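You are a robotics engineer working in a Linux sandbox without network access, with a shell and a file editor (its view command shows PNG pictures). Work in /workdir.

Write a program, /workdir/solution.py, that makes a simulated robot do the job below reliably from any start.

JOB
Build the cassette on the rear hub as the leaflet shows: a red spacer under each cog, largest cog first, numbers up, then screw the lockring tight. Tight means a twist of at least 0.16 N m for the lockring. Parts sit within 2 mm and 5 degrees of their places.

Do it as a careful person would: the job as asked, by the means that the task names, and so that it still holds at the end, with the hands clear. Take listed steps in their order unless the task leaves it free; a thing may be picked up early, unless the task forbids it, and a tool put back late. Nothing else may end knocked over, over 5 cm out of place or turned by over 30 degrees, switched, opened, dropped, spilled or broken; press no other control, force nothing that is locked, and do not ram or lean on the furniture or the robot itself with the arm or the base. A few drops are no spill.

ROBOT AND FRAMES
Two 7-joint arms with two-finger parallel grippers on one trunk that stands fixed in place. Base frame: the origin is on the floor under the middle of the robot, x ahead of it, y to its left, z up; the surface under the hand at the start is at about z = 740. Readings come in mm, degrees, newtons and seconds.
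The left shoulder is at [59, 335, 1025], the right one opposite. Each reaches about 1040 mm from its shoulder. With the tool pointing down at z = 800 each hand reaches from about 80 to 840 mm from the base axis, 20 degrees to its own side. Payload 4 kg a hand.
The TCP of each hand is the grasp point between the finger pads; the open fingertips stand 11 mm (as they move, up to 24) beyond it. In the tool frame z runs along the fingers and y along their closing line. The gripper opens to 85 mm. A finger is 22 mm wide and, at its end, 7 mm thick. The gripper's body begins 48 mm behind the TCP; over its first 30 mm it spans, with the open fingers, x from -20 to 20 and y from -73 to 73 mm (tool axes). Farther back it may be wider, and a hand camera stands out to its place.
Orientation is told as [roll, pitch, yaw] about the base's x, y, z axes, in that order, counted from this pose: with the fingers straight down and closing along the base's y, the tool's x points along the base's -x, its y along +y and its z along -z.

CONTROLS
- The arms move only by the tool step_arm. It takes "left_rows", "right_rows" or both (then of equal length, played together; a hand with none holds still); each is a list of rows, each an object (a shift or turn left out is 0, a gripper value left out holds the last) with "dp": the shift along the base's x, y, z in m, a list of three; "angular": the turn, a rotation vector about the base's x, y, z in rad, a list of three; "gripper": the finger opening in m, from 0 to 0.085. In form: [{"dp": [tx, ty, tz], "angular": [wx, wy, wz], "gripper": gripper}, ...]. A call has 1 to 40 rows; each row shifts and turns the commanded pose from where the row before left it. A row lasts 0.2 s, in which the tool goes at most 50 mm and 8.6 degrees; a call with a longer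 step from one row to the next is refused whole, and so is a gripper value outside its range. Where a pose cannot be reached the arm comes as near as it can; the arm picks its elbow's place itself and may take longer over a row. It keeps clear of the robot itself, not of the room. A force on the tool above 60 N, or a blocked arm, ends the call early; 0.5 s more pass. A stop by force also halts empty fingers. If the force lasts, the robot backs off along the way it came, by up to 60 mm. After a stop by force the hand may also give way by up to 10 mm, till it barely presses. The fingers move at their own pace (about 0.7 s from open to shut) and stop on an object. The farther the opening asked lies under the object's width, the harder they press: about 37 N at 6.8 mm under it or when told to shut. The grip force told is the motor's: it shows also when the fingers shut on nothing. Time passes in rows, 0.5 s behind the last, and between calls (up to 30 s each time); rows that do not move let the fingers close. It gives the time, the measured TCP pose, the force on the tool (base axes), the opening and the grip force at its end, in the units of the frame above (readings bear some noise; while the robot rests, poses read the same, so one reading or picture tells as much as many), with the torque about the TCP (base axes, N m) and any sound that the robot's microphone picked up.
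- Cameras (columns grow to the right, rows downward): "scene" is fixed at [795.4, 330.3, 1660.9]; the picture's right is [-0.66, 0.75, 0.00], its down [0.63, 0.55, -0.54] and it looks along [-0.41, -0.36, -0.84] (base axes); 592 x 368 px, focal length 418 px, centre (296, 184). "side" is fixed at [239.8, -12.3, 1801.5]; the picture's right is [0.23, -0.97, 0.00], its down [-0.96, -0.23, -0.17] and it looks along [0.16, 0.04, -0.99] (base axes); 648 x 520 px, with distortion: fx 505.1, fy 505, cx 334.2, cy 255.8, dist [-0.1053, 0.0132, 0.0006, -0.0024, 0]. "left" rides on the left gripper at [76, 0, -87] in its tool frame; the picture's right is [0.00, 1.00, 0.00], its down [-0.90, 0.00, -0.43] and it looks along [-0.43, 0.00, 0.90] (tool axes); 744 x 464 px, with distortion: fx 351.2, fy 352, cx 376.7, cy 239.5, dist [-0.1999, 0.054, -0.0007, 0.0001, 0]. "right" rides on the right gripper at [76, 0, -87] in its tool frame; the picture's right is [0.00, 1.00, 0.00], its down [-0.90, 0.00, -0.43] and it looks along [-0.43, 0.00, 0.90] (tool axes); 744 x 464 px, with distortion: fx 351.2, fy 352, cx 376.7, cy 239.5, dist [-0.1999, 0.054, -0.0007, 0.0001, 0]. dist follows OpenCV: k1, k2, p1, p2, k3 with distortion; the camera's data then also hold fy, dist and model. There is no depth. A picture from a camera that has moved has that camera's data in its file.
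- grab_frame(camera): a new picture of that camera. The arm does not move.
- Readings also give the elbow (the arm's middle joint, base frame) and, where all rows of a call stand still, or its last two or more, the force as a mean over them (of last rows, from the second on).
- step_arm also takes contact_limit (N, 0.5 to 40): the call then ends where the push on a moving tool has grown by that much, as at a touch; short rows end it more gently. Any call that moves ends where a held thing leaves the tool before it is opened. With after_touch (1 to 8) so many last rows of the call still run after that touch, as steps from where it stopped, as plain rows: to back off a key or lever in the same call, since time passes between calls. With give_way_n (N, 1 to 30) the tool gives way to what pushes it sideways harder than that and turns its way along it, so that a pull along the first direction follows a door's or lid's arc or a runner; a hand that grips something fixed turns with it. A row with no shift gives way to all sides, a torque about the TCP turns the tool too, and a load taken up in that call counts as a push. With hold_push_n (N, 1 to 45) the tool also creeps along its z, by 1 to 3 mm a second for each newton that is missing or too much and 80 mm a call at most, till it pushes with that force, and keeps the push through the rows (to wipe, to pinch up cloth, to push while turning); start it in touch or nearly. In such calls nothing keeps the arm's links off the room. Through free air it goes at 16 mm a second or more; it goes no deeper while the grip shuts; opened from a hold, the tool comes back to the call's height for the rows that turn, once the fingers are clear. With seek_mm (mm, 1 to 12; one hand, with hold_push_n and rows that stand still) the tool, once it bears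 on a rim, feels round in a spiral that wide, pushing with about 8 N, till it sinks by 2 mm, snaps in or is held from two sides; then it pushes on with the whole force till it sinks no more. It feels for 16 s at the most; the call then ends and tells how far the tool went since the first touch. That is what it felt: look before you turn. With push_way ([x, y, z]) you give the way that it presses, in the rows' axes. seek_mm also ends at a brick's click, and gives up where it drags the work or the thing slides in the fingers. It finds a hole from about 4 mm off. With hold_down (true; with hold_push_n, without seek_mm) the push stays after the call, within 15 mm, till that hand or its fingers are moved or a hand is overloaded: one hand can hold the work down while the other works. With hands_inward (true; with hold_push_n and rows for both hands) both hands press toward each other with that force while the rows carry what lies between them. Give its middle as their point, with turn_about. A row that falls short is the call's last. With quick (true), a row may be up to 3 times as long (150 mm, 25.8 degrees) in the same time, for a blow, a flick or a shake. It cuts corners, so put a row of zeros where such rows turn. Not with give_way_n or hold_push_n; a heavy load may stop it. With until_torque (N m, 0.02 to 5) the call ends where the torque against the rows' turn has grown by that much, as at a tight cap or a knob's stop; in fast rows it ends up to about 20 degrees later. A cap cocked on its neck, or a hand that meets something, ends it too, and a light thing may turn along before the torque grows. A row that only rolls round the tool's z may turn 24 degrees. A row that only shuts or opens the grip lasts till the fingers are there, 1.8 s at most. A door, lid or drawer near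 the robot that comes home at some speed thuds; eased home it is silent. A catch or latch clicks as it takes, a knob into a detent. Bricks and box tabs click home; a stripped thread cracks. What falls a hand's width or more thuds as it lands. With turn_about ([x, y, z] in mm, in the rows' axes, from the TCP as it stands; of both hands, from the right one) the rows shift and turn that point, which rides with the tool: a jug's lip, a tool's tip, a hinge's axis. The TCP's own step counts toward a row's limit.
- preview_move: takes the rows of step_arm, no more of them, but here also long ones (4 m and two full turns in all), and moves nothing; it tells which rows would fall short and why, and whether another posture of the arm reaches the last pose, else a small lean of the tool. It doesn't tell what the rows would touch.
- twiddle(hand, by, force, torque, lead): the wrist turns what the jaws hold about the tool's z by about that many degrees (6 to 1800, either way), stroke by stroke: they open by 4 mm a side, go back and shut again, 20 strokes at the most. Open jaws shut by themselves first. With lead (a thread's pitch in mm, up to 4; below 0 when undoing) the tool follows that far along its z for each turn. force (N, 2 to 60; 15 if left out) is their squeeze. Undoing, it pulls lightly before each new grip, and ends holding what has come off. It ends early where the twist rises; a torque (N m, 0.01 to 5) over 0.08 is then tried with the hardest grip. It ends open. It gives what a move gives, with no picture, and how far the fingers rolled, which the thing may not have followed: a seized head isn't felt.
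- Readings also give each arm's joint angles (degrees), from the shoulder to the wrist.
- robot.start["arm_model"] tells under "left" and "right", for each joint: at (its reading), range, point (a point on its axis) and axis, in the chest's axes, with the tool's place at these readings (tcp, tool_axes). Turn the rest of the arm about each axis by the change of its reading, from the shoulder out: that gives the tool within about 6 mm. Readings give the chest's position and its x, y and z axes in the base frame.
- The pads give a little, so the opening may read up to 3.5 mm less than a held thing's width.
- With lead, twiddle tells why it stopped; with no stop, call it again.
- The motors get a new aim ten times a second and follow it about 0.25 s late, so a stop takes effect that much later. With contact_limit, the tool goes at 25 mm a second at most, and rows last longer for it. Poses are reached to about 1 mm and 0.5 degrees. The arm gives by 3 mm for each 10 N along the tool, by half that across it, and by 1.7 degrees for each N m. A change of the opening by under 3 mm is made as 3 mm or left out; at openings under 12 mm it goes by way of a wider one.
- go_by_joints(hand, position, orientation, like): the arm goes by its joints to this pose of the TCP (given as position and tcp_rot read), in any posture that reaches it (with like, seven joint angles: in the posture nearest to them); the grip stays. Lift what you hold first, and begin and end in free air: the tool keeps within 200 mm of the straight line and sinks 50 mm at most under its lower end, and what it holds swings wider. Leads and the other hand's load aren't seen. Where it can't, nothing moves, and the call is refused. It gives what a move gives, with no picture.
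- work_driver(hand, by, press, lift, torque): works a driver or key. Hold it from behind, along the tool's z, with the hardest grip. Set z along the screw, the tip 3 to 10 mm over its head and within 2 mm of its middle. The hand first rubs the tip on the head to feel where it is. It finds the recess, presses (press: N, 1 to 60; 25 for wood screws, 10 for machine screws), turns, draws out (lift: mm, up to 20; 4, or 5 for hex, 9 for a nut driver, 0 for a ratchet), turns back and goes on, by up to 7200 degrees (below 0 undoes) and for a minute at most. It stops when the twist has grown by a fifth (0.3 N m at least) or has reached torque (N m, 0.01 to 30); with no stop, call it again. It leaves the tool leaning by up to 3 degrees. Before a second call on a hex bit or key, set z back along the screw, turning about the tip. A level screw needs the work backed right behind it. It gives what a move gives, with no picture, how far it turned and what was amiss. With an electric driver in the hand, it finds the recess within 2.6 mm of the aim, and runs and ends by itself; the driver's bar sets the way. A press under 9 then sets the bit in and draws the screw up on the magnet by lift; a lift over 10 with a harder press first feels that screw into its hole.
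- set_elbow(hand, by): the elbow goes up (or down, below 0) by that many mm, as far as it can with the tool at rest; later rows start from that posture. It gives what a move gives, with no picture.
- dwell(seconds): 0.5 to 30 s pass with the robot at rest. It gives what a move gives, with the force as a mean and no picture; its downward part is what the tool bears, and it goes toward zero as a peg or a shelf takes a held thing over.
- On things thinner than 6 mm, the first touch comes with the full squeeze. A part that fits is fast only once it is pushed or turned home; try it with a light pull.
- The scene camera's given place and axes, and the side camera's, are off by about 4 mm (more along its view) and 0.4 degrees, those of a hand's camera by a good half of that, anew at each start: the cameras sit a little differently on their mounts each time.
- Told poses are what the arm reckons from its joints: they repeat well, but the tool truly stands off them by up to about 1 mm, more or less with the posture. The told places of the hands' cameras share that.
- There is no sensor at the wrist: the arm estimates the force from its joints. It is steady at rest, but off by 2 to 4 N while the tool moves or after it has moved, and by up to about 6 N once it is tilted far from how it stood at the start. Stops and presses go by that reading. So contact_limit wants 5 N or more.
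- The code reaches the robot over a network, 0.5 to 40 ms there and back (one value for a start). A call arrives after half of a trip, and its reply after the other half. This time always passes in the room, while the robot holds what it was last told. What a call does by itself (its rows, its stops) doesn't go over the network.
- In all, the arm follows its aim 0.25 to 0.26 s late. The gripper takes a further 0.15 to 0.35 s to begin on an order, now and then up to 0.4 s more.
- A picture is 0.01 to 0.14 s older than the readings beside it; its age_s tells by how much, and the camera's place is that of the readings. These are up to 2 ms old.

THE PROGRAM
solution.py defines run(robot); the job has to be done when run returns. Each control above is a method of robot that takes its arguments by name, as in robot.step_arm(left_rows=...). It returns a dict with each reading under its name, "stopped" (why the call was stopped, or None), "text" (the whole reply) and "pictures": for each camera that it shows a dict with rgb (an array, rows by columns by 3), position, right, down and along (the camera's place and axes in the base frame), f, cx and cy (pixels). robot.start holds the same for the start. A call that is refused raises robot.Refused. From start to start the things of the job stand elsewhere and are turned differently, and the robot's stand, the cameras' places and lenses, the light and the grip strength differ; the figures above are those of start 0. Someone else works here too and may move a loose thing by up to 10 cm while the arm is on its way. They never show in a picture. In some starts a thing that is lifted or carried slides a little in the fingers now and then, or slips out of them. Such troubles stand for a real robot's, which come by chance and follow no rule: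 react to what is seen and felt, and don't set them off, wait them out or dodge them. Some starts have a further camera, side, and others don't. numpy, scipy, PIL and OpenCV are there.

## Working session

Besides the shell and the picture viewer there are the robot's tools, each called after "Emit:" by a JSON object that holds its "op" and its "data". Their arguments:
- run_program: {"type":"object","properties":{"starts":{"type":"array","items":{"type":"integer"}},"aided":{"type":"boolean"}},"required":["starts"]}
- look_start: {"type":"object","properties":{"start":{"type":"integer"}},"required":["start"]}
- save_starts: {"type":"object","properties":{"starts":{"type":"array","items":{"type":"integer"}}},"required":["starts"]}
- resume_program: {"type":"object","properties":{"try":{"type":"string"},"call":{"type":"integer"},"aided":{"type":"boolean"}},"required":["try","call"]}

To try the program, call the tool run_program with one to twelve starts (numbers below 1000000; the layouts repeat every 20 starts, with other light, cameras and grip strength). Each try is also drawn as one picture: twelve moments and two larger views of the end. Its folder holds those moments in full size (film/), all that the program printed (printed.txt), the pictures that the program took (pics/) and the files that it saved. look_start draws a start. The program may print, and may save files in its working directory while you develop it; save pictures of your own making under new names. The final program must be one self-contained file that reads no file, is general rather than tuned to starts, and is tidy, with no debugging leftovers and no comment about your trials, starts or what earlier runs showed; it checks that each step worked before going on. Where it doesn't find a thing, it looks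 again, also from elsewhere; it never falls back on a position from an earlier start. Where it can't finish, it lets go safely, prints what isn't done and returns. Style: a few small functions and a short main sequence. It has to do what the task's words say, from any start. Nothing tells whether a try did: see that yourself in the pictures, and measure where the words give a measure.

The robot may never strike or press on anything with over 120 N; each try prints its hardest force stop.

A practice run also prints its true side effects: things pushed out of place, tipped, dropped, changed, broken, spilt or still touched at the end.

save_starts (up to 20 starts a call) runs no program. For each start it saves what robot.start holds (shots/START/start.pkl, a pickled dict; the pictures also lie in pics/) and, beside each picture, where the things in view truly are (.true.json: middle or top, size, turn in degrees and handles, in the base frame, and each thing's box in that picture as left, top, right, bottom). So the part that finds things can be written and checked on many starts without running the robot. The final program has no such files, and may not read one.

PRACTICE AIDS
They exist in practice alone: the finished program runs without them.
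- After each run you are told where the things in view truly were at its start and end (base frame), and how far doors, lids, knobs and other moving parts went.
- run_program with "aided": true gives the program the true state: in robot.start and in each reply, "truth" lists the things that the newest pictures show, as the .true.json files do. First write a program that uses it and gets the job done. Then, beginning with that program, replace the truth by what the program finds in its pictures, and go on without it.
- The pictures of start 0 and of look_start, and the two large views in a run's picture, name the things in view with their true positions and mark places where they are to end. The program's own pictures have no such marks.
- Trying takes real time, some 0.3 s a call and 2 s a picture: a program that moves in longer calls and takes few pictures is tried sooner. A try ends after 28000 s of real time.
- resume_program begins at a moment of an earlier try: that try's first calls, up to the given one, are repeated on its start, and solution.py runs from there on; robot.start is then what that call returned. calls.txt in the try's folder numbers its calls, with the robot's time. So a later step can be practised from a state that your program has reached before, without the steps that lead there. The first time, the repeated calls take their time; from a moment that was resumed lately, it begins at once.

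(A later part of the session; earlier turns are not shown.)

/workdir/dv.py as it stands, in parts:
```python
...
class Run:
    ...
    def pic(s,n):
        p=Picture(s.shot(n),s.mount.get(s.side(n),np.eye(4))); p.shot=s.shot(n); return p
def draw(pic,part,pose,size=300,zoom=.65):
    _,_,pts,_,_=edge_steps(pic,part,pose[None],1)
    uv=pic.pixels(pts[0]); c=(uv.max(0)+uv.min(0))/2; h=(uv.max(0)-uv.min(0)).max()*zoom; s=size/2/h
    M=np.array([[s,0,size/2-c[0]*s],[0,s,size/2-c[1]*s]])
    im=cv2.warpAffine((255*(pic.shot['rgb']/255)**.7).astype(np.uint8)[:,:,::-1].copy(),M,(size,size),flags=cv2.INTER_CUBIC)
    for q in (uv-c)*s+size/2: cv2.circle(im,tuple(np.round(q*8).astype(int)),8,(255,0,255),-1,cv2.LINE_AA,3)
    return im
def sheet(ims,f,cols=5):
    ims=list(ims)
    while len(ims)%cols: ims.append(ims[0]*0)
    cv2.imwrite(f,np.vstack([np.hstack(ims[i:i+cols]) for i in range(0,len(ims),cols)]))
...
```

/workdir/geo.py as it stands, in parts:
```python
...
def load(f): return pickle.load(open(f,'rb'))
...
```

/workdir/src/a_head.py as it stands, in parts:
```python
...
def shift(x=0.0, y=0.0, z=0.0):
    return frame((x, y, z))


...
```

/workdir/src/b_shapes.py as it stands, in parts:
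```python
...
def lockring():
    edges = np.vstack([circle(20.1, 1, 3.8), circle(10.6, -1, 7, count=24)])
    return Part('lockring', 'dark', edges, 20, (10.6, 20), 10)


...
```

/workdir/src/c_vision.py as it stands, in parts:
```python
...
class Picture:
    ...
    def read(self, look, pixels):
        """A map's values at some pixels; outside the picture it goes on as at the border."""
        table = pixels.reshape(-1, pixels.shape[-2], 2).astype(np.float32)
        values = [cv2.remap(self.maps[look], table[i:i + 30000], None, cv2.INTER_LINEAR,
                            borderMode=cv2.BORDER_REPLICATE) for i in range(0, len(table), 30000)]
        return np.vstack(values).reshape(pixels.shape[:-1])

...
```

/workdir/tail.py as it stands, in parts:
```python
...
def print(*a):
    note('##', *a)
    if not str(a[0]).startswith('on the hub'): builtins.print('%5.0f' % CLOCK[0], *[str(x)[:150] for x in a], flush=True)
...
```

Emit:
{"op": "run_program", "data": {"starts": [102,113,101,114]}}

```text
start 102: the program ran to its end; ended at 29 s after 19 calls; force stops 0; side effects: none; picture: runs/039_start102/film.png
truly, at the start (base frame, mm): cassette spacer middle [474.0, 257.0, 755.0], turned -90.0 degrees; twenty-one-tooth cog middle [670.0, 236.0, 761.0], turned -90.0 degrees; cassette spacer middle [474.0, 188.0, 755.0], turned -90.0 degrees; nineteen-tooth cog middle [735.0, 140.0, 761.0], turned -90.0 degrees; cassette spacer middle [474.0, 119.0, 755.0], turned -90.0 degrees; seventeen-tooth cog middle [735.0, -38.0, 761.0], turned -90.0 degrees; cassette spacer middle [474.0, 50.0, 755.0], turned -90.0 degrees; sixteen-tooth cog middle [668.0, -140.0, 761.0], turned -90.0 degrees; cassette spacer middle [474.0, -19.0, 755.0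], turned -90.0 degrees; fifteen-tooth cog middle [558.0, 248.0, 761.0], turned -90.0 degrees; cassette spacer middle [474.0, -88.0, 755.0], turned -90.0 degrees; fourteen-tooth cog middle [562.0, 153.0, 761.0], turned -90.0 degrees; cassette spacer middle [474.0, -157.0, 755.0], turned -90.0 degrees; thirteen-tooth cog middle [562.0, -53.0, 761.0], turned -90.0 degrees; cassette spacer middle [542.0, 51.0, 755.0], turned -91.0 degrees; twelve-tooth cog middle [558.0, -148.0, 761.0], turned -90.0 degrees
truly, at the end (base frame, mm): cassette spacer middle [474.0, 257.0, 755.0], turned -90.0 degrees; twenty-one-tooth cog middle [670.0, 236.0, 761.0], turned -90.0 degrees; cassette spacer middle [474.0, 188.0, 755.0], turned -90.0 degrees; nineteen-tooth cog middle [735.0, 140.0, 761.0], turned -90.0 degrees; cassette spacer middle [474.0, 119.0, 755.0], turned -90.0 degrees; seventeen-tooth cog middle [735.0, -38.0, 761.0], turned -90.0 degrees; cassette spacer middle [474.0, 50.0, 755.0], turned -90.0 degrees; sixteen-tooth cog middle [668.0, -140.0, 761.0], turned -90.0 degrees; cassette spacer middle [474.0, -19.0, 755.0], turned -90.0 degrees; fifteen-tooth cog middle [558.0, 248.0, 761.0], turned -90.0 degrees; cassette spacer middle [474.0, -88.0, 755.0], turned -90.0 degrees; fourteen-tooth cog middle [562.0, 153.0, 761.0], turned -90.0 degrees; cassette spacer middle [474.0, -157.0, 755.0], turned -90.0 degrees; thirteen-tooth cog middle [562.0, -53.0, 761.0], turned -90.0 degrees; cassette spacer middle [542.0, 51.0, 755.0], turned -91.0 degrees; twelve-tooth cog middle [558.0, -148.0, 761.0], turned -90.0 degrees
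   29 Not done: the right hand fell short of its goal
sim 29 s, real 19 s, 5 pictures {'step_arm': 12, 'grab_frame': 7}

start 113: the program ran to its end; ended at 118 s after 66 calls; force stops 0; side effects: none; picture: runs/039_start113/film.png
truly, at the start (base frame, mm): cassette spacer middle [474.0, 107.0, 755.0], turned -90.0 degrees; twenty-one-tooth cog middle [670.0, 86.0, 761.0], turned -90.0 degrees; cassette spacer middle [474.0, 38.0, 755.0], turned -90.0 degrees; nineteen-tooth cog middle [735.0, -10.0, 761.0], turned -90.0 degrees; cassette spacer middle [474.0, -31.0, 755.0], turned -90.0 degrees; seventeen-tooth cog middle [735.0, -188.0, 761.0], turned -90.0 degrees; cassette spacer middle [474.0, -100.0, 755.0], turned -90.0 degrees; sixteen-tooth cog middle [668.0, -290.0, 761.0], turned -90.0 degrees; cassette spacer middle [474.0, -169.0, 755.0], turned -90.0 degrees; fifteen-tooth cog middle [558.0, 98.0, 761.0], turned -90.0 degrees; cassette spacer middle [474.0, -238.0, 755.0], turned -90.0 degrees; fourteen-tooth cog middle [562.0, 3.0, 761.0], turned -90.0 degrees; cassette spacer middle [474.0, -307.0, 755.0], turned -90.0 degrees; thirteen-tooth cog middle [562.0, -203.0, 761.0], turned -90.0 degrees; cassette spacer middle [542.0, -100.0, 755.0], turned -90.0 degrees; twelve-tooth cog middle [558.0, -298.0, 761.0], turned -90.0 degrees
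truly, at the end (base frame, mm): cassette spacer middle [474.0, 107.0, 755.0], turned -90.0 degrees; twenty-one-tooth cog middle [670.0, 86.0, 761.0], turned -90.0 degrees; cassette spacer middle [474.0, 38.0, 755.0], turned -90.0 degrees; nineteen-tooth cog middle [735.0, -10.0, 761.0], turned -90.0 degrees; cassette spacer middle [474.0, -31.0, 755.0], turned -90.0 degrees; seventeen-tooth cog middle [735.0, -188.0, 761.0], turned -90.0 degrees; cassette spacer middle [474.0, -100.0, 755.0], turned -90.0 degrees; sixteen-tooth cog middle [668.0, -290.0, 761.0], turned -90.0 degrees; cassette spacer middle [474.0, -169.0, 755.0], turned -90.0 degrees; fifteen-tooth cog middle [558.0, 98.0, 761.0], turned -90.0 degrees; cassette spacer middle [474.0, -238.0, 755.0], turned -90.0 degrees; fourteen-tooth cog middle [562.0, 3.0, 761.0], turned -90.0 degrees; cassette spacer middle [474.0, -307.0, 755.0], turned -90.0 degrees; thirteen-tooth cog middle [562.0, -203.0, 761.0], turned -90.0 degrees; cassette spacer middle [542.0, -100.0, 755.0], turned -90.0 degrees; twelve-tooth cog middle [558.0, -298.0, 761.0], turned -90.0 degrees
  118 Not done: the left hand fell short of its goal
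sim 118 s, real 69 s, 20 pictures {'step_arm': 48, 'grab_frame': 20}

start 101: the program ran to its end; ended at 1069 s after 751 calls; force stops 0; side effects: none; picture: runs/039_start101/film.png
truly, at the start (base frame, mm): cassette spacer middle [424.0, 257.0, 755.0], turned -90.0 degrees; twenty-one-tooth cog middle [620.0, 236.0, 761.0], turned -90.0 degrees; cassette spacer middle [424.0, 188.0, 755.0], turned -90.0 degrees; nineteen-tooth cog middle [685.0, 140.0, 761.0], turned -90.0 degrees; cassette spacer middle [424.0, 119.0, 755.0], turned -90.0 degrees; seventeen-tooth cog middle [685.0, -38.0, 761.0], turned -90.0 degrees; cassette spacer middle [424.0, 50.0, 755.0], turned -90.0 degrees; sixteen-tooth cog middle [618.0, -140.0, 761.0], turned -90.0 degrees; cassette spacer middle [423.0, -19.0, 755.0], turned -90.0 degrees; fifteen-tooth cog middle [508.0, 250.0, 761.0], turned -87.0 degrees; cassette spacer middle [424.0, -88.0, 755.0], turned -90.0 degrees; fourteen-tooth cog middle [512.0, 153.0, 761.0], turned -90.0 degrees; cassette spacer middle [424.0, -157.0, 755.0], turned -90.0 degrees; thirteen-tooth cog middle [512.0, -53.0, 761.0], turned -90.0 degrees; cassette spacer middle [492.0, 50.0, 755.0], turned -90.0 degrees; twelve-tooth cog middle [508.0, -148.0, 761.0], turned -90.0 degrees
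truly, at the end (base frame, mm): cassette spacer middle [575.0, 50.0, 880.0], turned -93.0 degrees; twenty-one-tooth cog middle [575.0, 50.0, 856.0], turned -91.0 degrees; cassette spacer middle [575.0, 50.0, 871.0], turned -92.0 degrees; nineteen-tooth cog middle [575.0, 50.0, 860.0], turned -90.0 degrees; cassette spacer middle [575.0, 50.0, 862.0], turned -91.0 degrees; seventeen-tooth cog middle [575.0, 51.0, 864.0], turned -90.0 degrees; cassette spacer middle [575.0, 50.0, 858.0], turned -89.0 degrees; sixteen-tooth cog middle [575.0, 50.0, 869.0], turned -89.0 degrees; cassette spacer middle [575.0, 50.0, 867.0], turned -94.0 degrees; fifteen-tooth cog middle [575.0, 50.0, 873.0], turned -89.0 degrees; cassette spacer middle [575.0, 50.0, 875.0], turned -91.0 degrees; fourteen-tooth cog middle [575.0, 50.0, 878.0], turned -90.0 degrees; cassette spacer middle [575.0, 50.0, 884.0], turned 157.0 degrees; thirteen-tooth cog middle [575.0, 51.0, 882.0], turned -90.0 degrees; cassette spacer middle [575.0, 50.0, 853.0], turned -89.0 degrees; twelve-tooth cog middle [575.0, 51.0, 887.0], turned -89.0 degrees
  550 spacer 8: it slipped out of the fingers
  654 12T cog: the grasp missed
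  688 12T cog: the grasp missed
  717 12T cog: the grasp missed
  742 12T cog: the grasp missed
  821 lockring: it slipped out of the fingers
  844 lockring: it is not where it was seen
  892 lockring: it is not where it was seen
  943 lockring: it is not where it was seen
 1009 lockring: it is not where it was seen
 1062 lockring: it is not where it was seen
 1069 Not done: the lockring could not be put on
sim 1069 s, real 871 s, 159 pictures {'step_arm': 676, 'grab_frame': 145, 'preview_move': 7}

start 114: the program ran to its end; ended at 131 s after 75 calls; force stops 0; side effects: cog spacer on the floor; picture: runs/039_start114/film.png
truly, at the start (base frame, mm): cassette spacer middle [324.0, 207.0, 755.0], turned -90.0 degrees; twenty-one-tooth cog middle [520.0, 186.0, 761.0], turned -90.0 degrees; cassette spacer middle [324.0, 138.0, 755.0], turned -90.0 degrees; nineteen-tooth cog middle [585.0, 90.0, 761.0], turned -90.0 degrees; cassette spacer middle [324.0, 69.0, 755.0], turned -90.0 degrees; seventeen-tooth cog middle [585.0, -88.0, 761.0], turned -90.0 degrees; cassette spacer middle [324.0, 0.0, 755.0], turned -90.0 degrees; sixteen-tooth cog middle [518.0, -190.0, 761.0], turned -90.0 degrees; cassette spacer middle [324.0, -69.0, 755.0], turned -90.0 degrees; fifteen-tooth cog middle [408.0, 198.0, 761.0], turned -90.0 degrees; cassette spacer middle [324.0, -138.0, 755.0], turned -90.0 degrees; fourteen-tooth cog middle [412.0, 103.0, 761.0], turned -90.0 degrees; cassette spacer middle [324.0, -207.0, 755.0], turned -90.0 degrees; thirteen-tooth cog middle [412.0, -103.0, 761.0], turned -90.0 degrees; cassette spacer middle [392.0, 0.0, 755.0], turned -90.0 degrees; twelve-tooth cog middle [408.0, -198.0, 761.0], turned -90.0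 degrees
truly, at the end (base frame, mm): cassette spacer middle [324.0, 207.0, 755.0], turned -90.0 degrees; twenty-one-tooth cog middle [520.0, 186.0, 761.0], turned -90.0 degrees; cassette spacer middle [324.0, 138.0, 755.0], turned -90.0 degrees; nineteen-tooth cog middle [585.0, 90.0, 761.0], turned -90.0 degrees; cassette spacer middle [324.0, 69.0, 755.0], turned -90.0 degrees; seventeen-tooth cog middle [585.0, -88.0, 761.0], turned -90.0 degrees; cassette spacer middle [324.0, 0.0, 755.0], turned -90.0 degrees; sixteen-tooth cog middle [518.0, -190.0, 761.0], turned -90.0 degrees; cassette spacer middle [324.0, -69.0, 755.0], turned -90.0 degrees; fifteen-tooth cog middle [408.0, 198.0, 761.0], turned -90.0 degrees; cassette spacer middle [324.0, -138.0, 755.0], turned -90.0 degrees; fourteen-tooth cog middle [412.0, 103.0, 761.0], turned -90.0 degrees; cassette spacer middle [324.0, -207.0, 755.0], turned -90.0 degrees; thirteen-tooth cog middle [412.0, -103.0, 761.0], turned -90.0 degrees; cassette spacer middle [277.0, -373.0, 765.0], turned -20.0 degrees; twelve-tooth cog middle [408.0, -198.0, 761.0], turned -90.0 degrees
  131 Not done: it slipped out of the fingers
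sim 131 s, real 94 s, 19 pictures {'step_arm': 59, 'grab_frame': 18, 'preview_move': 1}
```

```bash
cd /workdir; for s in 102 113 114; do echo == $s; cut -c1-220 runs/039_start$s/log.txt | tail -12; tail -4 runs/039_start$s/calls.txt | cut -c1-400; done; ls runs/039_start102
```

```text
== 102
    5 p1 cap [624.8, 48.1, 889.7]/[0.0, 0.0, 0.0] 1.0
   18 p3 cap [624.7, 48.1, 889.7]/[0.0, 0.0, 0.0] 1.0
   26 p5 cap [624.7, 48.0, 889.7]/[-0.0, 0.0, -0.0] 1.0
   29 p5 ## Not done: the right hand fell short of its goal
16 26.0 s step_arm
17 26.0 s grab_frame
18 27.8 s step_arm
19 28.9 s step_arm
== 113
   59 p13 cap [627.1, -94.7, 889.7]/[0.0, -0.0, 0.0] 1.0
   59 p13 calibration [624.97, -98.37, 896.27, 0.07, -2.66, -1.26, -0.02, -0.01, -0.03] [-0.37, 0.11, -0.02, -0.2, -0.21, 0.11, -0.01, -0.58, 0.23, 0.24, 0.36, 0.36]
   67 p13 calibration [624.96, -98.37, 894.63, 0.08, -3.35, 0.16, -0.02, -0.02, -0.03] [0.03, -0.37, 0.14, -0.02, -0.12, -0.2, 0.04, -0.04, -0.61, 0.22, 0.27, 0.39, 0.31]
   90 p15 cap [628.5, -99.5, 889.7]/[-0.0, 0.0, 0.0] 1.0
   92 p16 cap [628.1, -99.1, 889.7]/[0.0, -0.0, -0.0] 1.0
   93 p17 cap [629.1, -99.7, 889.7]/[0.0, 0.0, -0.0] 1.0
   97 p18 cap [620.9, -99.9, 889.7]/[-0.0, 0.0, 0.0] 1.0
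   99 p19 cap [621.4, -99.8, 889.7]/[0.0, -0.0, 0.0] 1.0
  103 p20 cap [627.1, -94.6, 889.7]/[0.0, -0.0, -0.0] 1.0
  103 p20 calibration [625.02, -98.32, 896.2, -0.19, -2.86, -1.26, -0.07, 0.07, -0.1] [0.32, 0.7, -0.34, -0.17, -0.02, -0.29, 0.12, -0.14, -0.14, -0.09, 0.14, 0.09]
  110 p20 calibration [625.02, -98.32, 894.63, -0.19, -3.51, 0.1, -0.06, 0.07, -0.09] [0.02, 0.31, 0.7, -0.33, -0.08, -0.02, -0.38, 0.1, -0.16, -0.13, -0.06, 0.16, 0.06]
  118 p20 ## Not done: the left hand fell short of its goal
63 111.3 s step_arm
64 113.9 s step_arm
65 117.1 s step_arm
66 118.1 s step_arm
== 114
   98 p16 picked [393.5, 0.5, 770.2]/[-0.1, -0.0, -1.2] 40.9 [-0.1, 1.1, 1.7]
  106 p17 load [-1.1, 0.4, 1.9]/[0.1, 0.3, -0.1] 0.89
  106 p17 cap [476.2, -0.5, 890.6]/[0.0, -0.0, 0.2] 0.99
  108 p18 load [-0.5, -0.1, 0.1]/[0.3, 0.1, -0.1] 0.88
  108 p18 cap [475.9, -0.6, 890.6]/[-0.0, -0.0, 0.2] 1.0
  110 p18 aim [-0.5, 0.1, -1.1]/[0.0, 0.3, -0.1]
  112 p18 depth 2.34 [-3.7, 1.0, 8.0]
  113 p18 down 3.04 [0.4, 0.0, -6.4]/[-0.1, -0.2, -0.1]
  117 p19 cap [475.8, -0.7, 890.6]/[-0.0, 0.0, 0.2] 1.0
  117 p19 seated [0.0, 0.0, 1.5]/[0.1, -0.2, -0.0] 0.05
  127 p19 pressed -36.2 [1.7, -0.3, 9.6]
  131 p19 ## Not done: it slipped out of the fingers
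72 119.3 s step_arm
73 127.3 s step_arm
74 128.4 s step_arm
75 131.2 s step_arm
calls.txt
film
film.png
log.txt
pics
printed.txt
solution.py
```

View /workdir/runs/039_start114/film.png

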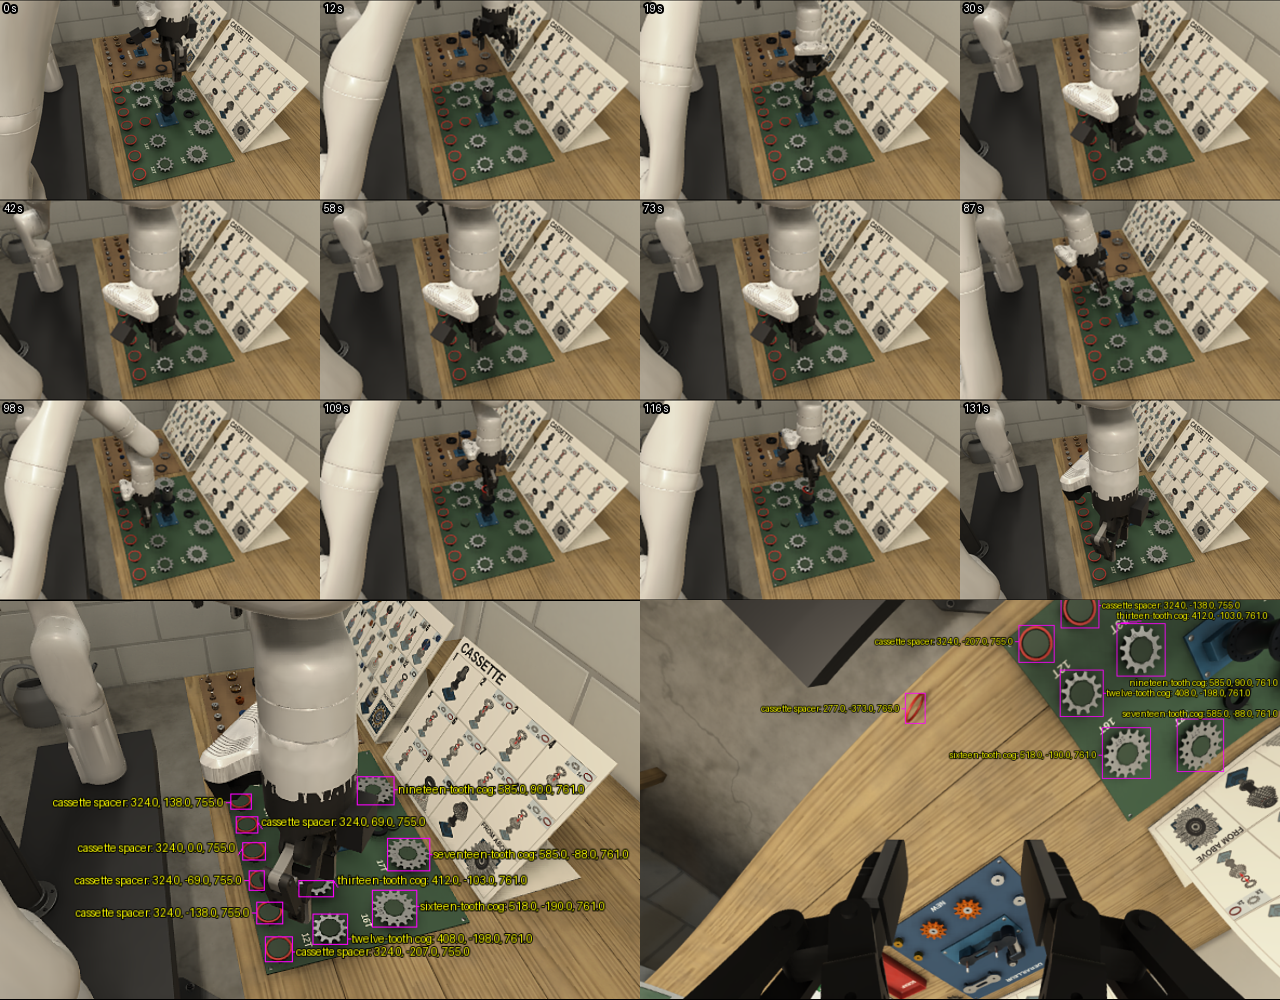

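```bash
cd /workdir; cat dv.py mont.py; ls runs/039_start114/pics | grep png | tail -5; ls runs/039_start114/film; cut -c1-200 runs/039_start114/log.txt | tail -22 | head -10; tail -16 runs/039_start114/calls.txt
```

```text
import sys,glob,pickle,time,json,re
exec(''.join(open(f).read() for f in sorted(glob.glob('src/[a-z]_*.py'))))
np.set_printoptions(precision=2,suppress=True,linewidth=170)
def note(*a): pass
def desc(T): return '%s/%s'%(np.round(T[:3,3],2),np.round(Rotation.from_matrix(T[:3,:3]).as_euler('xyz',degrees=True),1))
class Run:
    def __init__(s,name):
        s.d=glob.glob('runs/'+name)[0]; s.files=[f for f in sorted(glob.glob(s.d+'/pics/*.png'),key=lambda f:int(f.split('/')[-1].split('_')[0])) if not f.split('/')[-1].startswith('000_')]
        s.log=open(s.d+'/log.txt').read().split('\n'); s.mount={}; s.hub={}
        for l in s.log:
            if ' calibration ' in l:
                v=np.array(json.loads(l[l.index('['):l.index(']')+1])); side=s.side(int(l.split()[1][1:])); s.mount[side]=shift(*v[3:6])@turn('xyz',v[6:]); s.hub[side]=shift(*v[:3])
    def side(s,n): return s.files[n-1].split('_')[-1][:-4]
    def shot(s,n):
        f=s.files[n-1]; j=json.load(open(f[:-4]+'.json')); j={k:np.array(v) if isinstance(v,list) else v for k,v in j.items()}; j['rgb']=cv2.imread(f)[:,:,::-1].copy(); return j
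    def pic(s,n):
        p=Picture(s.shot(n),s.mount.get(s.side(n),np.eye(4))); p.shot=s.shot(n); return p
def draw(pic,part,pose,size=300,zoom=.65):
    _,_,pts,_,_=edge_steps(pic,part,pose[None],1)
    uv=pic.pixels(pts[0]); c=(uv.max(0)+uv.min(0))/2; h=(uv.max(0)-uv.min(0)).max()*zoom; s=size/2/h
    M=np.array([[s,0,size/2-c[0]*s],[0,s,size/2-c[1]*s]])
    im=cv2.warpAffine((255*(pic.shot['rgb']/255)**.7).astype(np.uint8)[:,:,::-1].copy(),M,(size,size),flags=cv2.INTER_CUBIC)
    for q in (uv-c)*s+size/2: cv2.circle(im,tuple(np.round(q*8).astype(int)),8,(255,0,255),-1,cv2.LINE_AA,3)
    return im
def sheet(ims,f,cols=5):
    ims=list(ims)
    while len(ims)%cols: ims.append(ims[0]*0)
    cv2.imwrite(f,np.vstack([np.hstack(ims[i:i+cols]) for i in range(0,len(ims),cols)]))
def offsets_at(p,part,pose,reach=1.2):
    steps,off,*_=edge_steps(p,part,pose[None],reach); sh=np.maximum(steps[0],1e-4)**3
    return sh@off/sh.sum(-1),steps[0].max(-1)
XY={21:(570,186),19:(635,90),17:(635,-88),16:(568,-190),15:(458,198),14:(462,103),13:(462,-103),12:(458,-198)}
import sys,cv2,numpy as np
# usage: mont.py out cols scale files...   (file may be name@x0,y0,x1,y1)
out,cols,sc=sys.argv[1],int(sys.argv[2]),float(sys.argv[3]); g=1.0
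fs=sys.argv[4:]
if fs[0].startswith('g='): g=float(fs[0][2:]); fs=fs[1:]
ims=[]
for f in fs:
    box=None
    if '@' in f: f,b=f.split('@'); box=list(map(int,b.split(',')))
    im=cv2.imread(f)
    if box: im=im[box[1]:box[3],box[0]:box[2]]
    im=(255*(im/255.)**g).astype(np.uint8)
    im=cv2.resize(im,None,fx=sc,fy=sc,interpolation=cv2.INTER_CUBIC if sc>1 else cv2.INTER_AREA)
    cv2.putText(im,f.split('/')[-1][:-4],(3,14),0,.5,(0,255,255),1); ims.append(im)
h=max(i.shape[0] for i in ims); w=max(i.shape[1] for i in ims)
rows=-(-len(ims)//cols); M=np.zeros((rows*h,cols*w,3),np.uint8)
for k,i in enumerate(ims): M[k//cols*h:k//cols*h+i.shape[0],k%cols*w:k%cols*w+i.shape[1]]=i
cv2.imwrite(out,M)
055_right.png
057_right.png
073_right.png
076_right.png
087_right.png
00_0s.png
01_12s.png
02_19s.png
03_30s.png
04_42s.png
05_58s.png
06_73s.png
07_87s.png
08_98s.png
09_109s.png
10_116s.png
11_131s.png
   83 p14 number 17T cog [0.47, 0.94] 16
   83 p14 number 16T cog [0.59, 0.96] 0
   83 p14 number 15T cog [0.4, 0.92] 0
   83 p14 number 14T cog [0.39, 0.93] 0
   83 p14 number 13T cog [0.53, 0.95] 0
   83 p14 number 12T cog [0.85, 0.96] 0
   83 p14 stock [475.7, 0.4, 894.8]/[0.0, 0.0, 0.2] 8
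   83 p14 plan spacer 1 right [391.3, -1.1, 768.7]/[-0.5, -8.9, 20.4] cost 4.65 room 3.61
   88 p16 examine spacer 1 [392.8, -0.5, 758.1]/[0.9, -1.8, -1.2] 1.0 [1.0, 0.9957005381584167]
   88 p16 plan spacer 1 right [392.8, -0.5, 770.0]/[0.0, -0.0, -1.2] cost 4.59 room 0.92
60 107.5 s step_arm
61 107.5 s grab_frame
62 108.5 s step_arm
63 109.2 s step_arm
64 109.9 s step_arm
65 112.0 s step_arm
66 113.3 s step_arm
67 114.8 s step_arm
68 115.9 s step_arm
69 116.8 s step_arm
70 116.8 s grab_frame
71 118.2 s step_arm
72 119.3 s step_arm
73 127.3 s step_arm
74 128.4 s step_arm
75 131.2 s step_arm
```

```bash
cd /workdir; R=runs/039_start114; python mont.py v/a.png 2 0.9 g=0.7 $R/pics/073_right.png $R/pics/076_right.png $R/pics/087_right.png $R/film/10_116s.png
```

```text
(no output)
```

View /workdir/v/a.png

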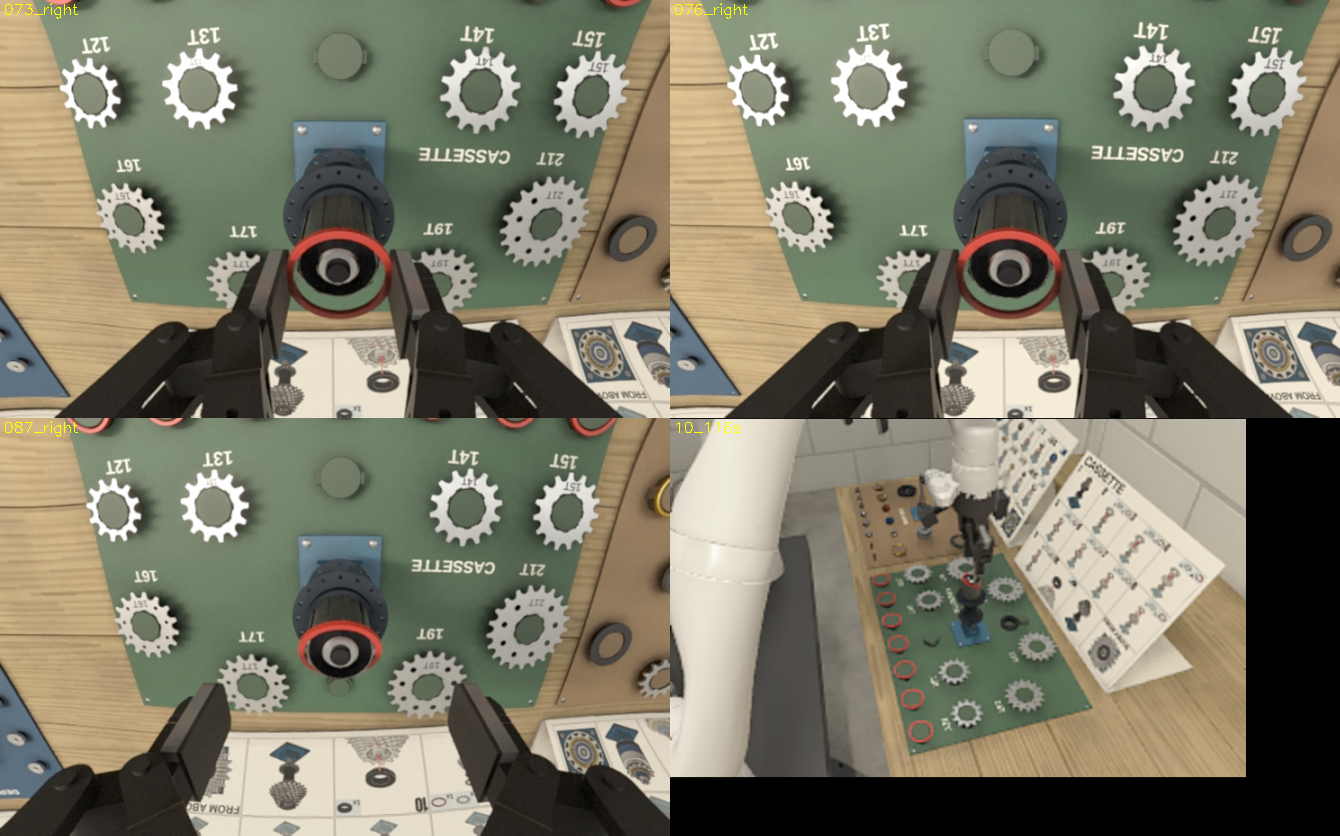

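```bash
cd /workdir; L=runs/039_start101/log.txt; grep -E "aim|depth|sought|down|seated|pressed" $L | cut -c1-110 | head -90
```

```text
  109 p18 aim [-0.0, -0.1, -2.6]/[0.1, 0.1, 0.4]
  111 p18 depth 5.13 [2.6, 2.3, -1.4]
  114 p18 down 35.03 [-0.0, 0.0, -38.4]/[0.1, -0.0, -0.1]
  119 p19 seated [-0.2, -0.0, 0.3]/[-0.6, -1.3, 0.0] 0.59
  143 p22 aim [0.4, 0.1, -3.3]/[-0.1, 0.1, 0.1]
  145 p22 depth 4.66 [4.0, -0.7, -2.9]
  147 p22 down 15.56 [-0.1, -0.0, -19.8]/[-0.0, 0.2, 0.1]
  154 p23 seated [-0.1, -0.1, 0.4]/[-0.1, 0.2, -0.7] 0.9
  175 p27 aim [0.1, -0.3, -1.1]/[-0.2, -0.4, -0.0]
  177 p27 depth 5.01 [4.6, 2.0, -1.6]
  179 p27 down 14.81 [0.3, -0.3, -18.2]/[0.2, 0.0, -0.0]
  183 p28 seated [0.1, -0.1, 14.1]/[3.1, -1.2, -0.0] 0.61
  192 p28 pressed -36.0 [2.9, 0.5, 6.9]
  214 p31 aim [0.5, 1.2, -3.1]/[0.0, 0.2, 0.1]
  216 p31 depth 4.81 [4.1, 0.7, -2.7]
  219 p31 down 24.71 [0.0, -0.5, -28.9]/[-0.1, 0.0, 0.1]
  223 p32 seated [-0.2, -0.5, 0.7]/[-0.0, 0.3, -0.1] 0.79
  243 p35 aim [0.7, -0.7, -1.8]/[0.0, -0.6, -0.5]
  245 p35 depth 5.44 [2.7, -0.7, -1.2]
  247 p35 down 19.04 [0.2, 0.3, -22.4]/[0.0, 0.2, 0.1]
  251 p36 seated [-0.0, -0.1, 0.7]/[-0.7, -1.4, -0.0] 0.58
  274 p39 aim [-0.3, 0.1, -3.3]/[0.0, -0.2, 0.1]
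  276 p39 depth 5.37 [-2.7, -3.3, -0.4]
  279 p39 down 18.47 [-0.1, 0.5, -22.7]/[0.1, -0.2, 0.2]
  283 p40 seated [-0.3, 0.1, 1.3]/[-0.2, -1.1, 0.1] 0.75
  306 p43 aim [-0.0, -1.1, -2.4]/[0.0, -0.1, 0.3]
  308 p43 depth 4.91 [4.8, -4.0, -0.8]
  310 p43 down 15.31 [0.3, 0.2, -18.7]/[0.0, 0.3, -0.0]
  314 p44 seated [0.0, -0.1, 0.3]/[-0.9, -1.8, -0.0] 0.59
  340 p48 aim [-0.1, -0.1, -2.7]/[0.1, 0.2, -0.4]
  342 p48 depth 4.58 [-0.5, -0.1, 1.6]
  344 p48 down 15.28 [-0.3, 0.1, -19.5]/[0.4, -0.1, 0.1]
  349 p49 seated [-0.4, -0.2, 1.0]/[0.0, -0.5, 0.1] 0.74
  372 p52 aim [0.4, -0.5, -1.9]/[-0.1, -0.1, 0.1]
  374 p52 depth 4.0 [3.5, -0.9, -1.5]
  376 p52 down 10.4 [-0.4, -0.0, -13.8]/[0.0, -0.0, 0.1]
  380 p53 seated [0.0, -0.0, 0.6]/[-0.8, -1.5, 0.0] 0.61
  402 p56 aim [0.2, 0.6, -2.5]/[0.0, 0.2, -0.2]
  403 p56 depth 5.77 [-0.4, 0.5, -0.6]
  405 p56 down 10.47 [-0.1, 0.0, -14.7]/[0.1, -0.3, 0.3]
  409 p57 seated [-0.2, -0.2, -0.2]/[0.1, -0.0, 0.3] 0.83
  437 p60 aim [0.1, -1.6, -1.5]/[0.6, -0.2, 0.1]
  439 p60 depth 5.47 [0.8, 0.3, 1.3]
  441 p60 down 6.17 [-0.3, 0.3, -9.5]/[-0.2, -0.1, 0.1]
  446 p61 seated [0.1, -0.1, 0.6]/[-0.6, -0.9, 0.0] 0.61
  469 p64 aim [0.3, -0.0, -2.9]/[-0.2, -0.2, 0.3]
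  471 p64 depth 4.38 [3.8, -0.1, -0.1]
  472 p64 down 6.98 [0.6, 0.1, -11.2]/[-0.3, 0.1, -0.0]
  477 p65 seated [-0.2, -0.2, 0.5]/[-0.1, -0.3, -0.5] 0.84
  497 p68 aim [-0.2, 0.5, -2.0]/[-0.2, 0.2, 0.4]
  499 p68 depth 3.13 [3.4, 0.4, 2.2]
  500 p68 down 3.03 [-0.1, 0.2, -6.4]/[0.0, -0.1, -0.0]
  504 p69 seated [0.0, -0.0, 0.4]/[-0.3, -0.3, -0.0] 0.69
  524 p72 aim [-0.3, 0.3, -3.1]/[-0.1, 0.1, -0.2]
  526 p72 depth 4.58 [5.6, 1.5, 0.7]
  527 p72 down 4.77 [0.4, -0.3, -9.0]/[-0.0, -0.5, 0.3]
  531 p73 seated [-0.3, -0.0, 0.3]/[0.1, -0.9, 0.2] 0.86
  553 p76 seated [-0.0, -0.0, -1.0]/[-0.2, 0.1, -0.0] 0.04
  629 p87 aim [-0.8, -0.4, -1.4]/[0.2, -0.1, 0.1]
  631 p87 depth 3.06 [-0.6, 0.8, 6.1]
  632 p87 down 3.16 [0.2, 0.9, -6.5]/[-0.2, 0.1, -0.4]
  639 p88 seated [0.1, -0.1, 0.7]/[0.3, 1.6, 0.1] 0.81
  657 p91 seated None 0.56
  694 p95 seated None 0.56
  723 p99 seated None 0.55
  747 p103 seated None 0.53
  788 p108 aim [-0.7, -0.4, -2.8]/[-0.1, 0.0, -0.2]
  790 p108 depth 2.66 [-3.2, -0.8, 3.9]
  791 p108 down 2.66 [-0.0, 0.1, -6.9]/[0.2, -0.2, 0.3]
  803 p109 seated [0.2, 0.4, -0.5]/[0.0, 0.0, 0.4] 0.87
  826 p112 seated [0.2, -0.1, -2.6]/[0.8, 9.0, 0.9] 0.27
  849 p118 seated [0.2, -0.3, -1.8]/[-0.2, 8.7, 1.3] 0.27
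  902 p128 seated [0.2, -0.2, -2.5]/[-0.8, 9.0, 0.3] 0.28
  946 p138 seated [0.2, -0.3, -1.9]/[0.1, 8.5, 0.2] 0.31
 1013 p149 seated [0.2, -0.2, -2.0]/[1.3, 8.2, -0.0] 0.3
 1069 p159 seated [0.2, -0.4, -1.6]/[-1.2, 9.4, 1.4] 0.29
```

```bash
cd /workdir; L=runs/039_start101/log.txt; awk '$1>=535' $L | grep -vE " number | cap " | cut -c1-170
```

```text
  537 p75 examine spacer 8 [422.3, -156.7, 758.0]/[0.1, 0.3, -0.1] 1.0 [1.0, 1.0]
  537 p75 plan spacer 8 right [422.3, -156.7, 775.4]/[-0.0, -0.0, -60.1] cost 4.28 room 3.18
  547 p75 picked [422.8, -156.7, 775.6]/[0.0, -0.0, -59.9] 41.2 [0.3, -0.2, 2.5]
  550 p75 ## spacer 8: it slipped out of the fingers
  553 p76 seated [-0.0, -0.0, -1.0]/[-0.2, 0.1, -0.0] 0.04
  601 p84 found spacer 8 [419.1, -243.7, 746.4]/[0.2, -0.1, 0.0] 0.67
  601 p84 plan spacer 8 right [419.0, -243.8, 766.8]/[-0.0, 0.3, -120.0] cost 10.45 room 44.05
  608 p86 examine spacer 8 [417.4, -244.7, 744.3]/[-0.3, 0.3, -0.0] 1.0 [1.0, 1.0]
  608 p86 plan spacer 8 right [417.4, -244.7, 766.8]/[0.0, -0.0, -100.0] cost 16.43 room 47.75
  618 p86 picked [418.6, -244.8, 762.3]/[0.0, -0.0, -100.1] 41.2 [-0.9, 0.1, 3.6]
  627 p87 load [0.0, 0.7, 0.9]/[0.4, 0.3, -0.1] 0.96
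  629 p87 aim [-0.8, -0.4, -1.4]/[0.2, -0.1, 0.1]
  631 p87 depth 3.06 [-0.6, 0.8, 6.1]
  632 p87 down 3.16 [0.2, 0.9, -6.5]/[-0.2, 0.1, -0.4]
  639 p88 seated [0.1, -0.1, 0.7]/[0.3, 1.6, 0.1] 0.81
  639 p88 ## on the hub: spacer 8
  639 p88 plan 12T cog right [507.2, -148.4, 779.4]/[-0.7, -0.3, 0.2] cost 3.58 room 4.44
  642 p90 examine 12T cog [505.6, -147.5, 763.9]/[-0.2, 0.8, -0.0] 0.98 [1.0, 0.9562673568725586]
  642 p90 plan 12T cog right [505.6, -147.5, 780.2]/[-0.0, -0.0, -30.0] cost 3.65 room 4.4
  652 p90 picked [505.3, -147.5, 779.6]/[0.1, -0.2, -30.4] 42.0 [0.1, -0.6, 1.5]
  654 p90 ## 12T cog: the grasp missed
  657 p91 seated None 0.56
  667 p92 found 12T cog [514.7, -144.9, 756.3]/[-27.8, 21.1, -1.6] 0.8
  671 p92 plan 12T cog right [515.6, -139.6, 774.7]/[11.6, -12.4, -145.5] cost 7.82 room 4.25
  676 p94 examine 12T cog [512.6, -140.1, 761.5]/[-23.8, 25.9, -4.8] 0.97 [1.0, 0.9469033479690552]
  676 p94 plan 12T cog right [517.8, -138.7, 779.9]/[-11.6, -12.7, -120.1] cost 7.39 room 4.56
  686 p94 picked [518.5, -138.8, 780.5]/[-12.1, -12.6, -120.0] 42.0 [0.4, -0.2, 1.3]
  688 p94 ## 12T cog: the grasp missed
  694 p95 seated None 0.56
  699 p96 found 12T cog [511.8, -130.4, 757.9]/[-18.7, 16.0, 19.5] 0.81
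  702 p96 plan 12T cog right [517.0, -129.3, 776.3]/[-16.0, 1.3, -70.9] cost 7.27 room 3.87
  706 p98 examine 12T cog [510.0, -127.6, 759.1]/[-26.1, 0.5, -7.6] 0.98 [0.9968408942222595, 0.9665400385856628]
  706 p98 plan 12T cog right [510.8, -122.8, 776.2]/[-0.5, -16.1, -97.5] cost 5.92 room 5.34
  716 p98 picked [510.9, -122.6, 777.0]/[0.0, -16.3, -97.9] 42.0 [0.1, 1.1, 0.2]
  717 p98 ## 12T cog: the grasp missed
  723 p99 seated None 0.55
  728 p100 found 12T cog [519.3, -127.8, 758.5]/[-25.3, 8.6, -9.3] 0.81
  731 p100 plan 12T cog right [526.1, -126.4, 777.5]/[-20.0, 1.8, -71.3] cost 8.12 room 6.27
  734 p102 examine 12T cog [518.2, -126.4, 758.3]/[-23.8, 5.1, -7.8] 0.98 [0.9921714067459106, 0.9655088782310486]
  734 p102 plan 12T cog right [523.5, -125.3, 776.7]/[-16.1, 1.5, -69.8] cost 7.33 room 3.32
  741 p102 picked [523.7, -125.1, 778.4]/[-15.8, 1.8, -69.8] 42.0 [0.9, 0.3, 2.3]
  742 p102 ## 12T cog: the grasp missed
  747 p103 seated None 0.53
  752 p104 found 12T cog [526.2, -126.6, 758.1]/[-22.6, 11.6, -16.0] 0.82
  755 p104 plan 12T cog right [525.1, -122.4, 776.8]/[13.0, -1.8, -161.6] cost 8.27 room 2.73
  761 p106 examine 12T cog [525.3, -125.3, 757.3]/[-12.2, 21.6, 13.4] 1.0 [1.0, 0.9957764148712158]
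  761 p106 plan 12T cog right [528.5, -122.3, 774.5]/[0.8, 14.6, 45.7] cost 7.61 room 7.22
  774 p106 picked [528.4, -122.1, 774.8]/[0.9, 14.5, 45.6] 52.8 [0.0, -0.1, -0.4]
  782 p107 load [-1.6, 0.8, 0.9]/[-1.2, 0.1, 0.1] 0.95
  786 p108 load [0.3, -0.3, -0.5]/[-0.0, -0.0, -0.1] 0.97
  788 p108 aim [-0.7, -0.4, -2.8]/[-0.1, 0.0, -0.2]
  790 p108 depth 2.66 [-3.2, -0.8, 3.9]
  791 p108 down 2.66 [-0.0, 0.1, -6.9]/[0.2, -0.2, 0.3]
  803 p109 seated [0.2, 0.4, -0.5]/[0.0, 0.0, 0.4] 0.87
  803 p109 ## on the hub: 12T cog
  806 p109 plan lockring left [656.9, 62.3, 771.5]/[0.0, 30.6, 79.7] cost 10.67 room 1.06
  810 p111 examine lockring [657.5, 53.9, 755.5]/[-6.7, 0.2, 5.2] 0.76 [0.8298885822296143, 0.6870071887969971]
  810 p111 plan lockring left [660.3, 62.0, 771.3]/[-3.5, 25.9, 63.8] cost 10.33 room 0.98
  821 p111 ## lockring: it slipped out of the fingers
  826 p112 seated [0.2, -0.1, -2.6]/[0.8, 9.0, 0.9] 0.27
  836 p115 found lockring [658.2, 49.9, 760.3]/[0.0, 0.4, -0.2] 0.81
  839 p115 plan lockring right [659.7, 41.9, 772.4]/[-0.5, 30.1, -80.5] cost 10.85 room 0.99
  844 p117 examine lockring [659.3, 47.8, 758.2]/[6.2, -0.6, 0.6] 0.53 [0.599180281162262, 0.47275516390800476]
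  844 p117 ## lockring: it is not where it was seen
  849 p118 seated [0.2, -0.3, -1.8]/[-0.2, 8.7, 1.3] 0.27
  887 p125 found lockring [658.5, 51.2, 758.7]/[1.5, 0.6, -0.7] 0.62
  887 p125 plan lockring left [660.1, 58.9, 771.0]/[-1.0, -28.6, -100.2] cost 13.47 room -0.47
  892 p127 examine lockring [659.2, 46.9, 752.6]/[-0.2, 1.2, -0.8] 0.64 [0.8521812558174133, 0.43707549571990967]
  892 p127 ## lockring: it is not where it was seen
  902 p128 seated [0.2, -0.2, -2.5]/[-0.8, 9.0, 0.3] 0.28
  936 p135 found lockring [581.8, -72.9, 762.8]/[-5.0, 8.6, -3.4] 0.52
  940 p135 plan lockring right [584.0, -71.8, 776.9]/[-7.7, 6.4, -23.4] cost 4.14 room 8.54
  943 p137 examine lockring [584.8, -73.8, 763.9]/[1.7, -2.3, -0.0] 0.05 [0.049326930195093155, 0.0558951161801815]
  943 p137 ## lockring: it is not where it was seen
  946 p138 seated [0.2, -0.3, -1.9]/[0.1, 8.5, 0.2] 0.31
 1000 p146 found lockring [533.7, 137.9, 754.2]/[17.2, 11.3, 2.1] 0.57
 1000 p146 plan lockring right [529.5, 139.4, 771.6]/[5.6, -10.2, -41.5] cost 12.49 room -0.16
 1009 p148 examine lockring [541.4, 136.7, 748.4]/[10.1, -7.8, -1.4] 0.16 [0.1499689519405365, 0.17451336979866028]
 1009 p148 ## lockring: it is not where it was seen
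 1013 p149 seated [0.2, -0.2, -2.0]/[1.3, 8.2, -0.0] 0.3
 1056 p156 found lockring [854.1, 117.1, 754.5]/[-7.0, 12.1, -9.0] 0.52
 1056 p156 plan lockring left [847.4, 120.2, 773.0]/[7.1, 17.7, 174.6] cost 19.42 room 88.87
 1062 p158 examine lockring [852.9, 112.0, 749.4]/[9.4, -9.5, -1.1] 0.25 [0.3139493465423584, 0.18513518571853638]
 1062 p158 ## lockring: it is not where it was seen
 1069 p159 seated [0.2, -0.4, -1.6]/[-1.2, 9.4, 1.4] 0.29
 1069 p159 ## Not done: the lockring could not be put on
```

```bash
cd /workdir; cut -c1-150 runs/039_start113/log.txt | head -14; ls runs/039_start113/pics/*.png | tr '\n' ' ' | sed 's#runs/039_start113/pics/##g'; python - <<'E'
import pickle,numpy as np
np.set_printoptions(precision=1,suppress=True,linewidth=170)
for s in (0,2,10,13,11):
    S=pickle.load(open(f'shots/{s}/start.pkl','rb'))
    print(s,S['chest position'],S['chest axes'], S['left_position'],S['right_position'])
m=S['arm_model']['left']
for k,v in m.items(): print(k,np.array(v).tolist())
E
```

```text
    4 p1 cap [628.7, -99.5, 889.7]/[0.0, 0.0, 0.0] 1.0
    5 p2 cap [628.0, -99.2, 889.7]/[0.0, -0.0, 0.0] 1.0
    6 p3 cap [628.9, -99.9, 889.7]/[0.0, 0.0, 0.0] 1.0
   11 p4 cap [620.8, -99.8, 889.7]/[-0.0, 0.0, 0.0] 1.0
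   12 p5 cap [621.3, -99.8, 889.7]/[-0.0, -0.0, 0.0] 1.0
   17 p6 cap [627.1, -94.6, 889.7]/[0.0, 0.0, -0.0] 1.0
   17 p6 calibration [624.94, -98.35, 896.13, 0.13, -2.68, -1.18, 0.01, -0.01, -0.14] [0.01, 0.1, -0.39, -0.15, 0.43, -0.05, 0.19, -0.11, -0.18, 0.14,
   24 p6 calibration [624.94, -98.34, 894.53, 0.14, -3.35, 0.21, 0.02, -0.01, -0.13] [0.03, 0.03, 0.1, -0.38, -0.05, 0.41, -0.14, 0.19, -0.14, -0.2, 0
   46 p8 cap [628.6, -99.4, 889.7]/[0.0, 0.0, -0.0] 1.0
   48 p9 cap [628.0, -99.3, 889.7]/[0.0, -0.0, -0.0] 1.0
   49 p10 cap [628.9, -99.7, 889.7]/[-0.0, -0.0, 0.0] 1.0
   53 p11 cap [620.8, -100.0, 889.7]/[-0.0, -0.0, -0.0] 1.0
   55 p12 cap [621.4, -99.8, 889.7]/[-0.0, -0.0, -0.0] 1.0
   59 p13 cap [627.1, -94.7, 889.7]/[0.0, -0.0, 0.0] 1.0
000_left.png 000_right.png 000_scene.png 000_side.png 003_right.png 006_right.png 008_right.png 011_right.png 013_right.png 016_right.png 027_left.png 033_right.png 035_right.png 037_right.png 040_right.png 042_right.png 045_right.png 059_right.png 061_right.png 064_right.png 066_right.png 069_right.png 071_right.png 074_right.png 0 [0.0, 0.0, 1024.9] [[1.0, 0.0004, 0.0], [-0.0004, 1.0, 0.0], [0.0, 0.0, 1.0]] [406.6, 214.5, 1125.5] [419.0, -189.9, 1105.6]
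2 [0.1, 0.1, 1024.8] [[1.0, 0.0, 0.0], [0.0, 1.0, 0.0], [0.0, 0.0, 1.0]] [390.4, 241.9, 1172.3] [368.8, -73.2, 1144.6]
10 [0.0, 0.1, 1024.8] [[1.0, 0.0, 0.0], [0.0, 1.0, 0.0], [0.0, 0.0, 1.0]] [342.7, 154.8, 1183.2] [406.7, -214.3, 1106.6]
13 [0.0, 0.1, 1024.8] [[1.0, 0.0004, 0.0], [-0.0004, 1.0, 0.0], [0.0, 0.0, 1.0]] [443.1, 121.8, 1097.4] [394.7, -235.4, 1162.2]
11 [-0.2, 0.1, 1025.0] [[1.0, 0.0004, 0.0], [-0.0004, 1.0, 0.0], [0.0, 0.0, 1.0]] [371.5, 56.6, 1129.7] [387.4, -248.0, 1116.9]
at [41.07, 13.85, 0.03, 75.08, -0.09, 91.15, 138.86]
range [[-175.0, 175.0], [-126.0, 126.0], [-175.0, 175.0], [2.0, 145.0], [-175.0, 175.0], [-117.0, 117.0], [-175.0, 175.0]]
point [[60.0, 330.0, -128.4], [63.5, 334.0, 0.0], [105.7, 305.8, 204.3], [139.5, 267.9, 408.5], [292.5, 126.2, 412.4], [372.3, 56.6, 414.4], [371.8, 56.4, 246.9]]
axis [[0.0, 0.0, -1.0], [0.657, 0.7539, 0.0], [0.1805, -0.1573, 0.9709], [0.6565, 0.7543, 0.0001], [0.7542, -0.6564, 0.0187], [0.6566, 0.7543, -0.0014], [-0.002, -0.0001, -1.0]]
slides [False, False, False, False, False, False, False]
tcp [371.5, 56.4, 104.9]
tool_axes [[-1.0, -0.0018, 0.002], [-0.0018, 1.0, -0.0001], [-0.002, -0.0001, -1.0]]
```

```bash
cd /workdir; python - <<'E'
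exec(open('dv.py').read())
R=Run('039_start101')
L=lockring(); ims=[]
for n in (110,111,115,116,117,125,126,127):
    p=R.pic(n); im=draw(p,L,shift(658,50,757.5),320,1.4); cv2.putText(im,str(n),(3,15),0,.5,(0,255,255)); ims.append(im)
sheet(ims,'v/a.png',4)
E
```

```text
(no output)
```

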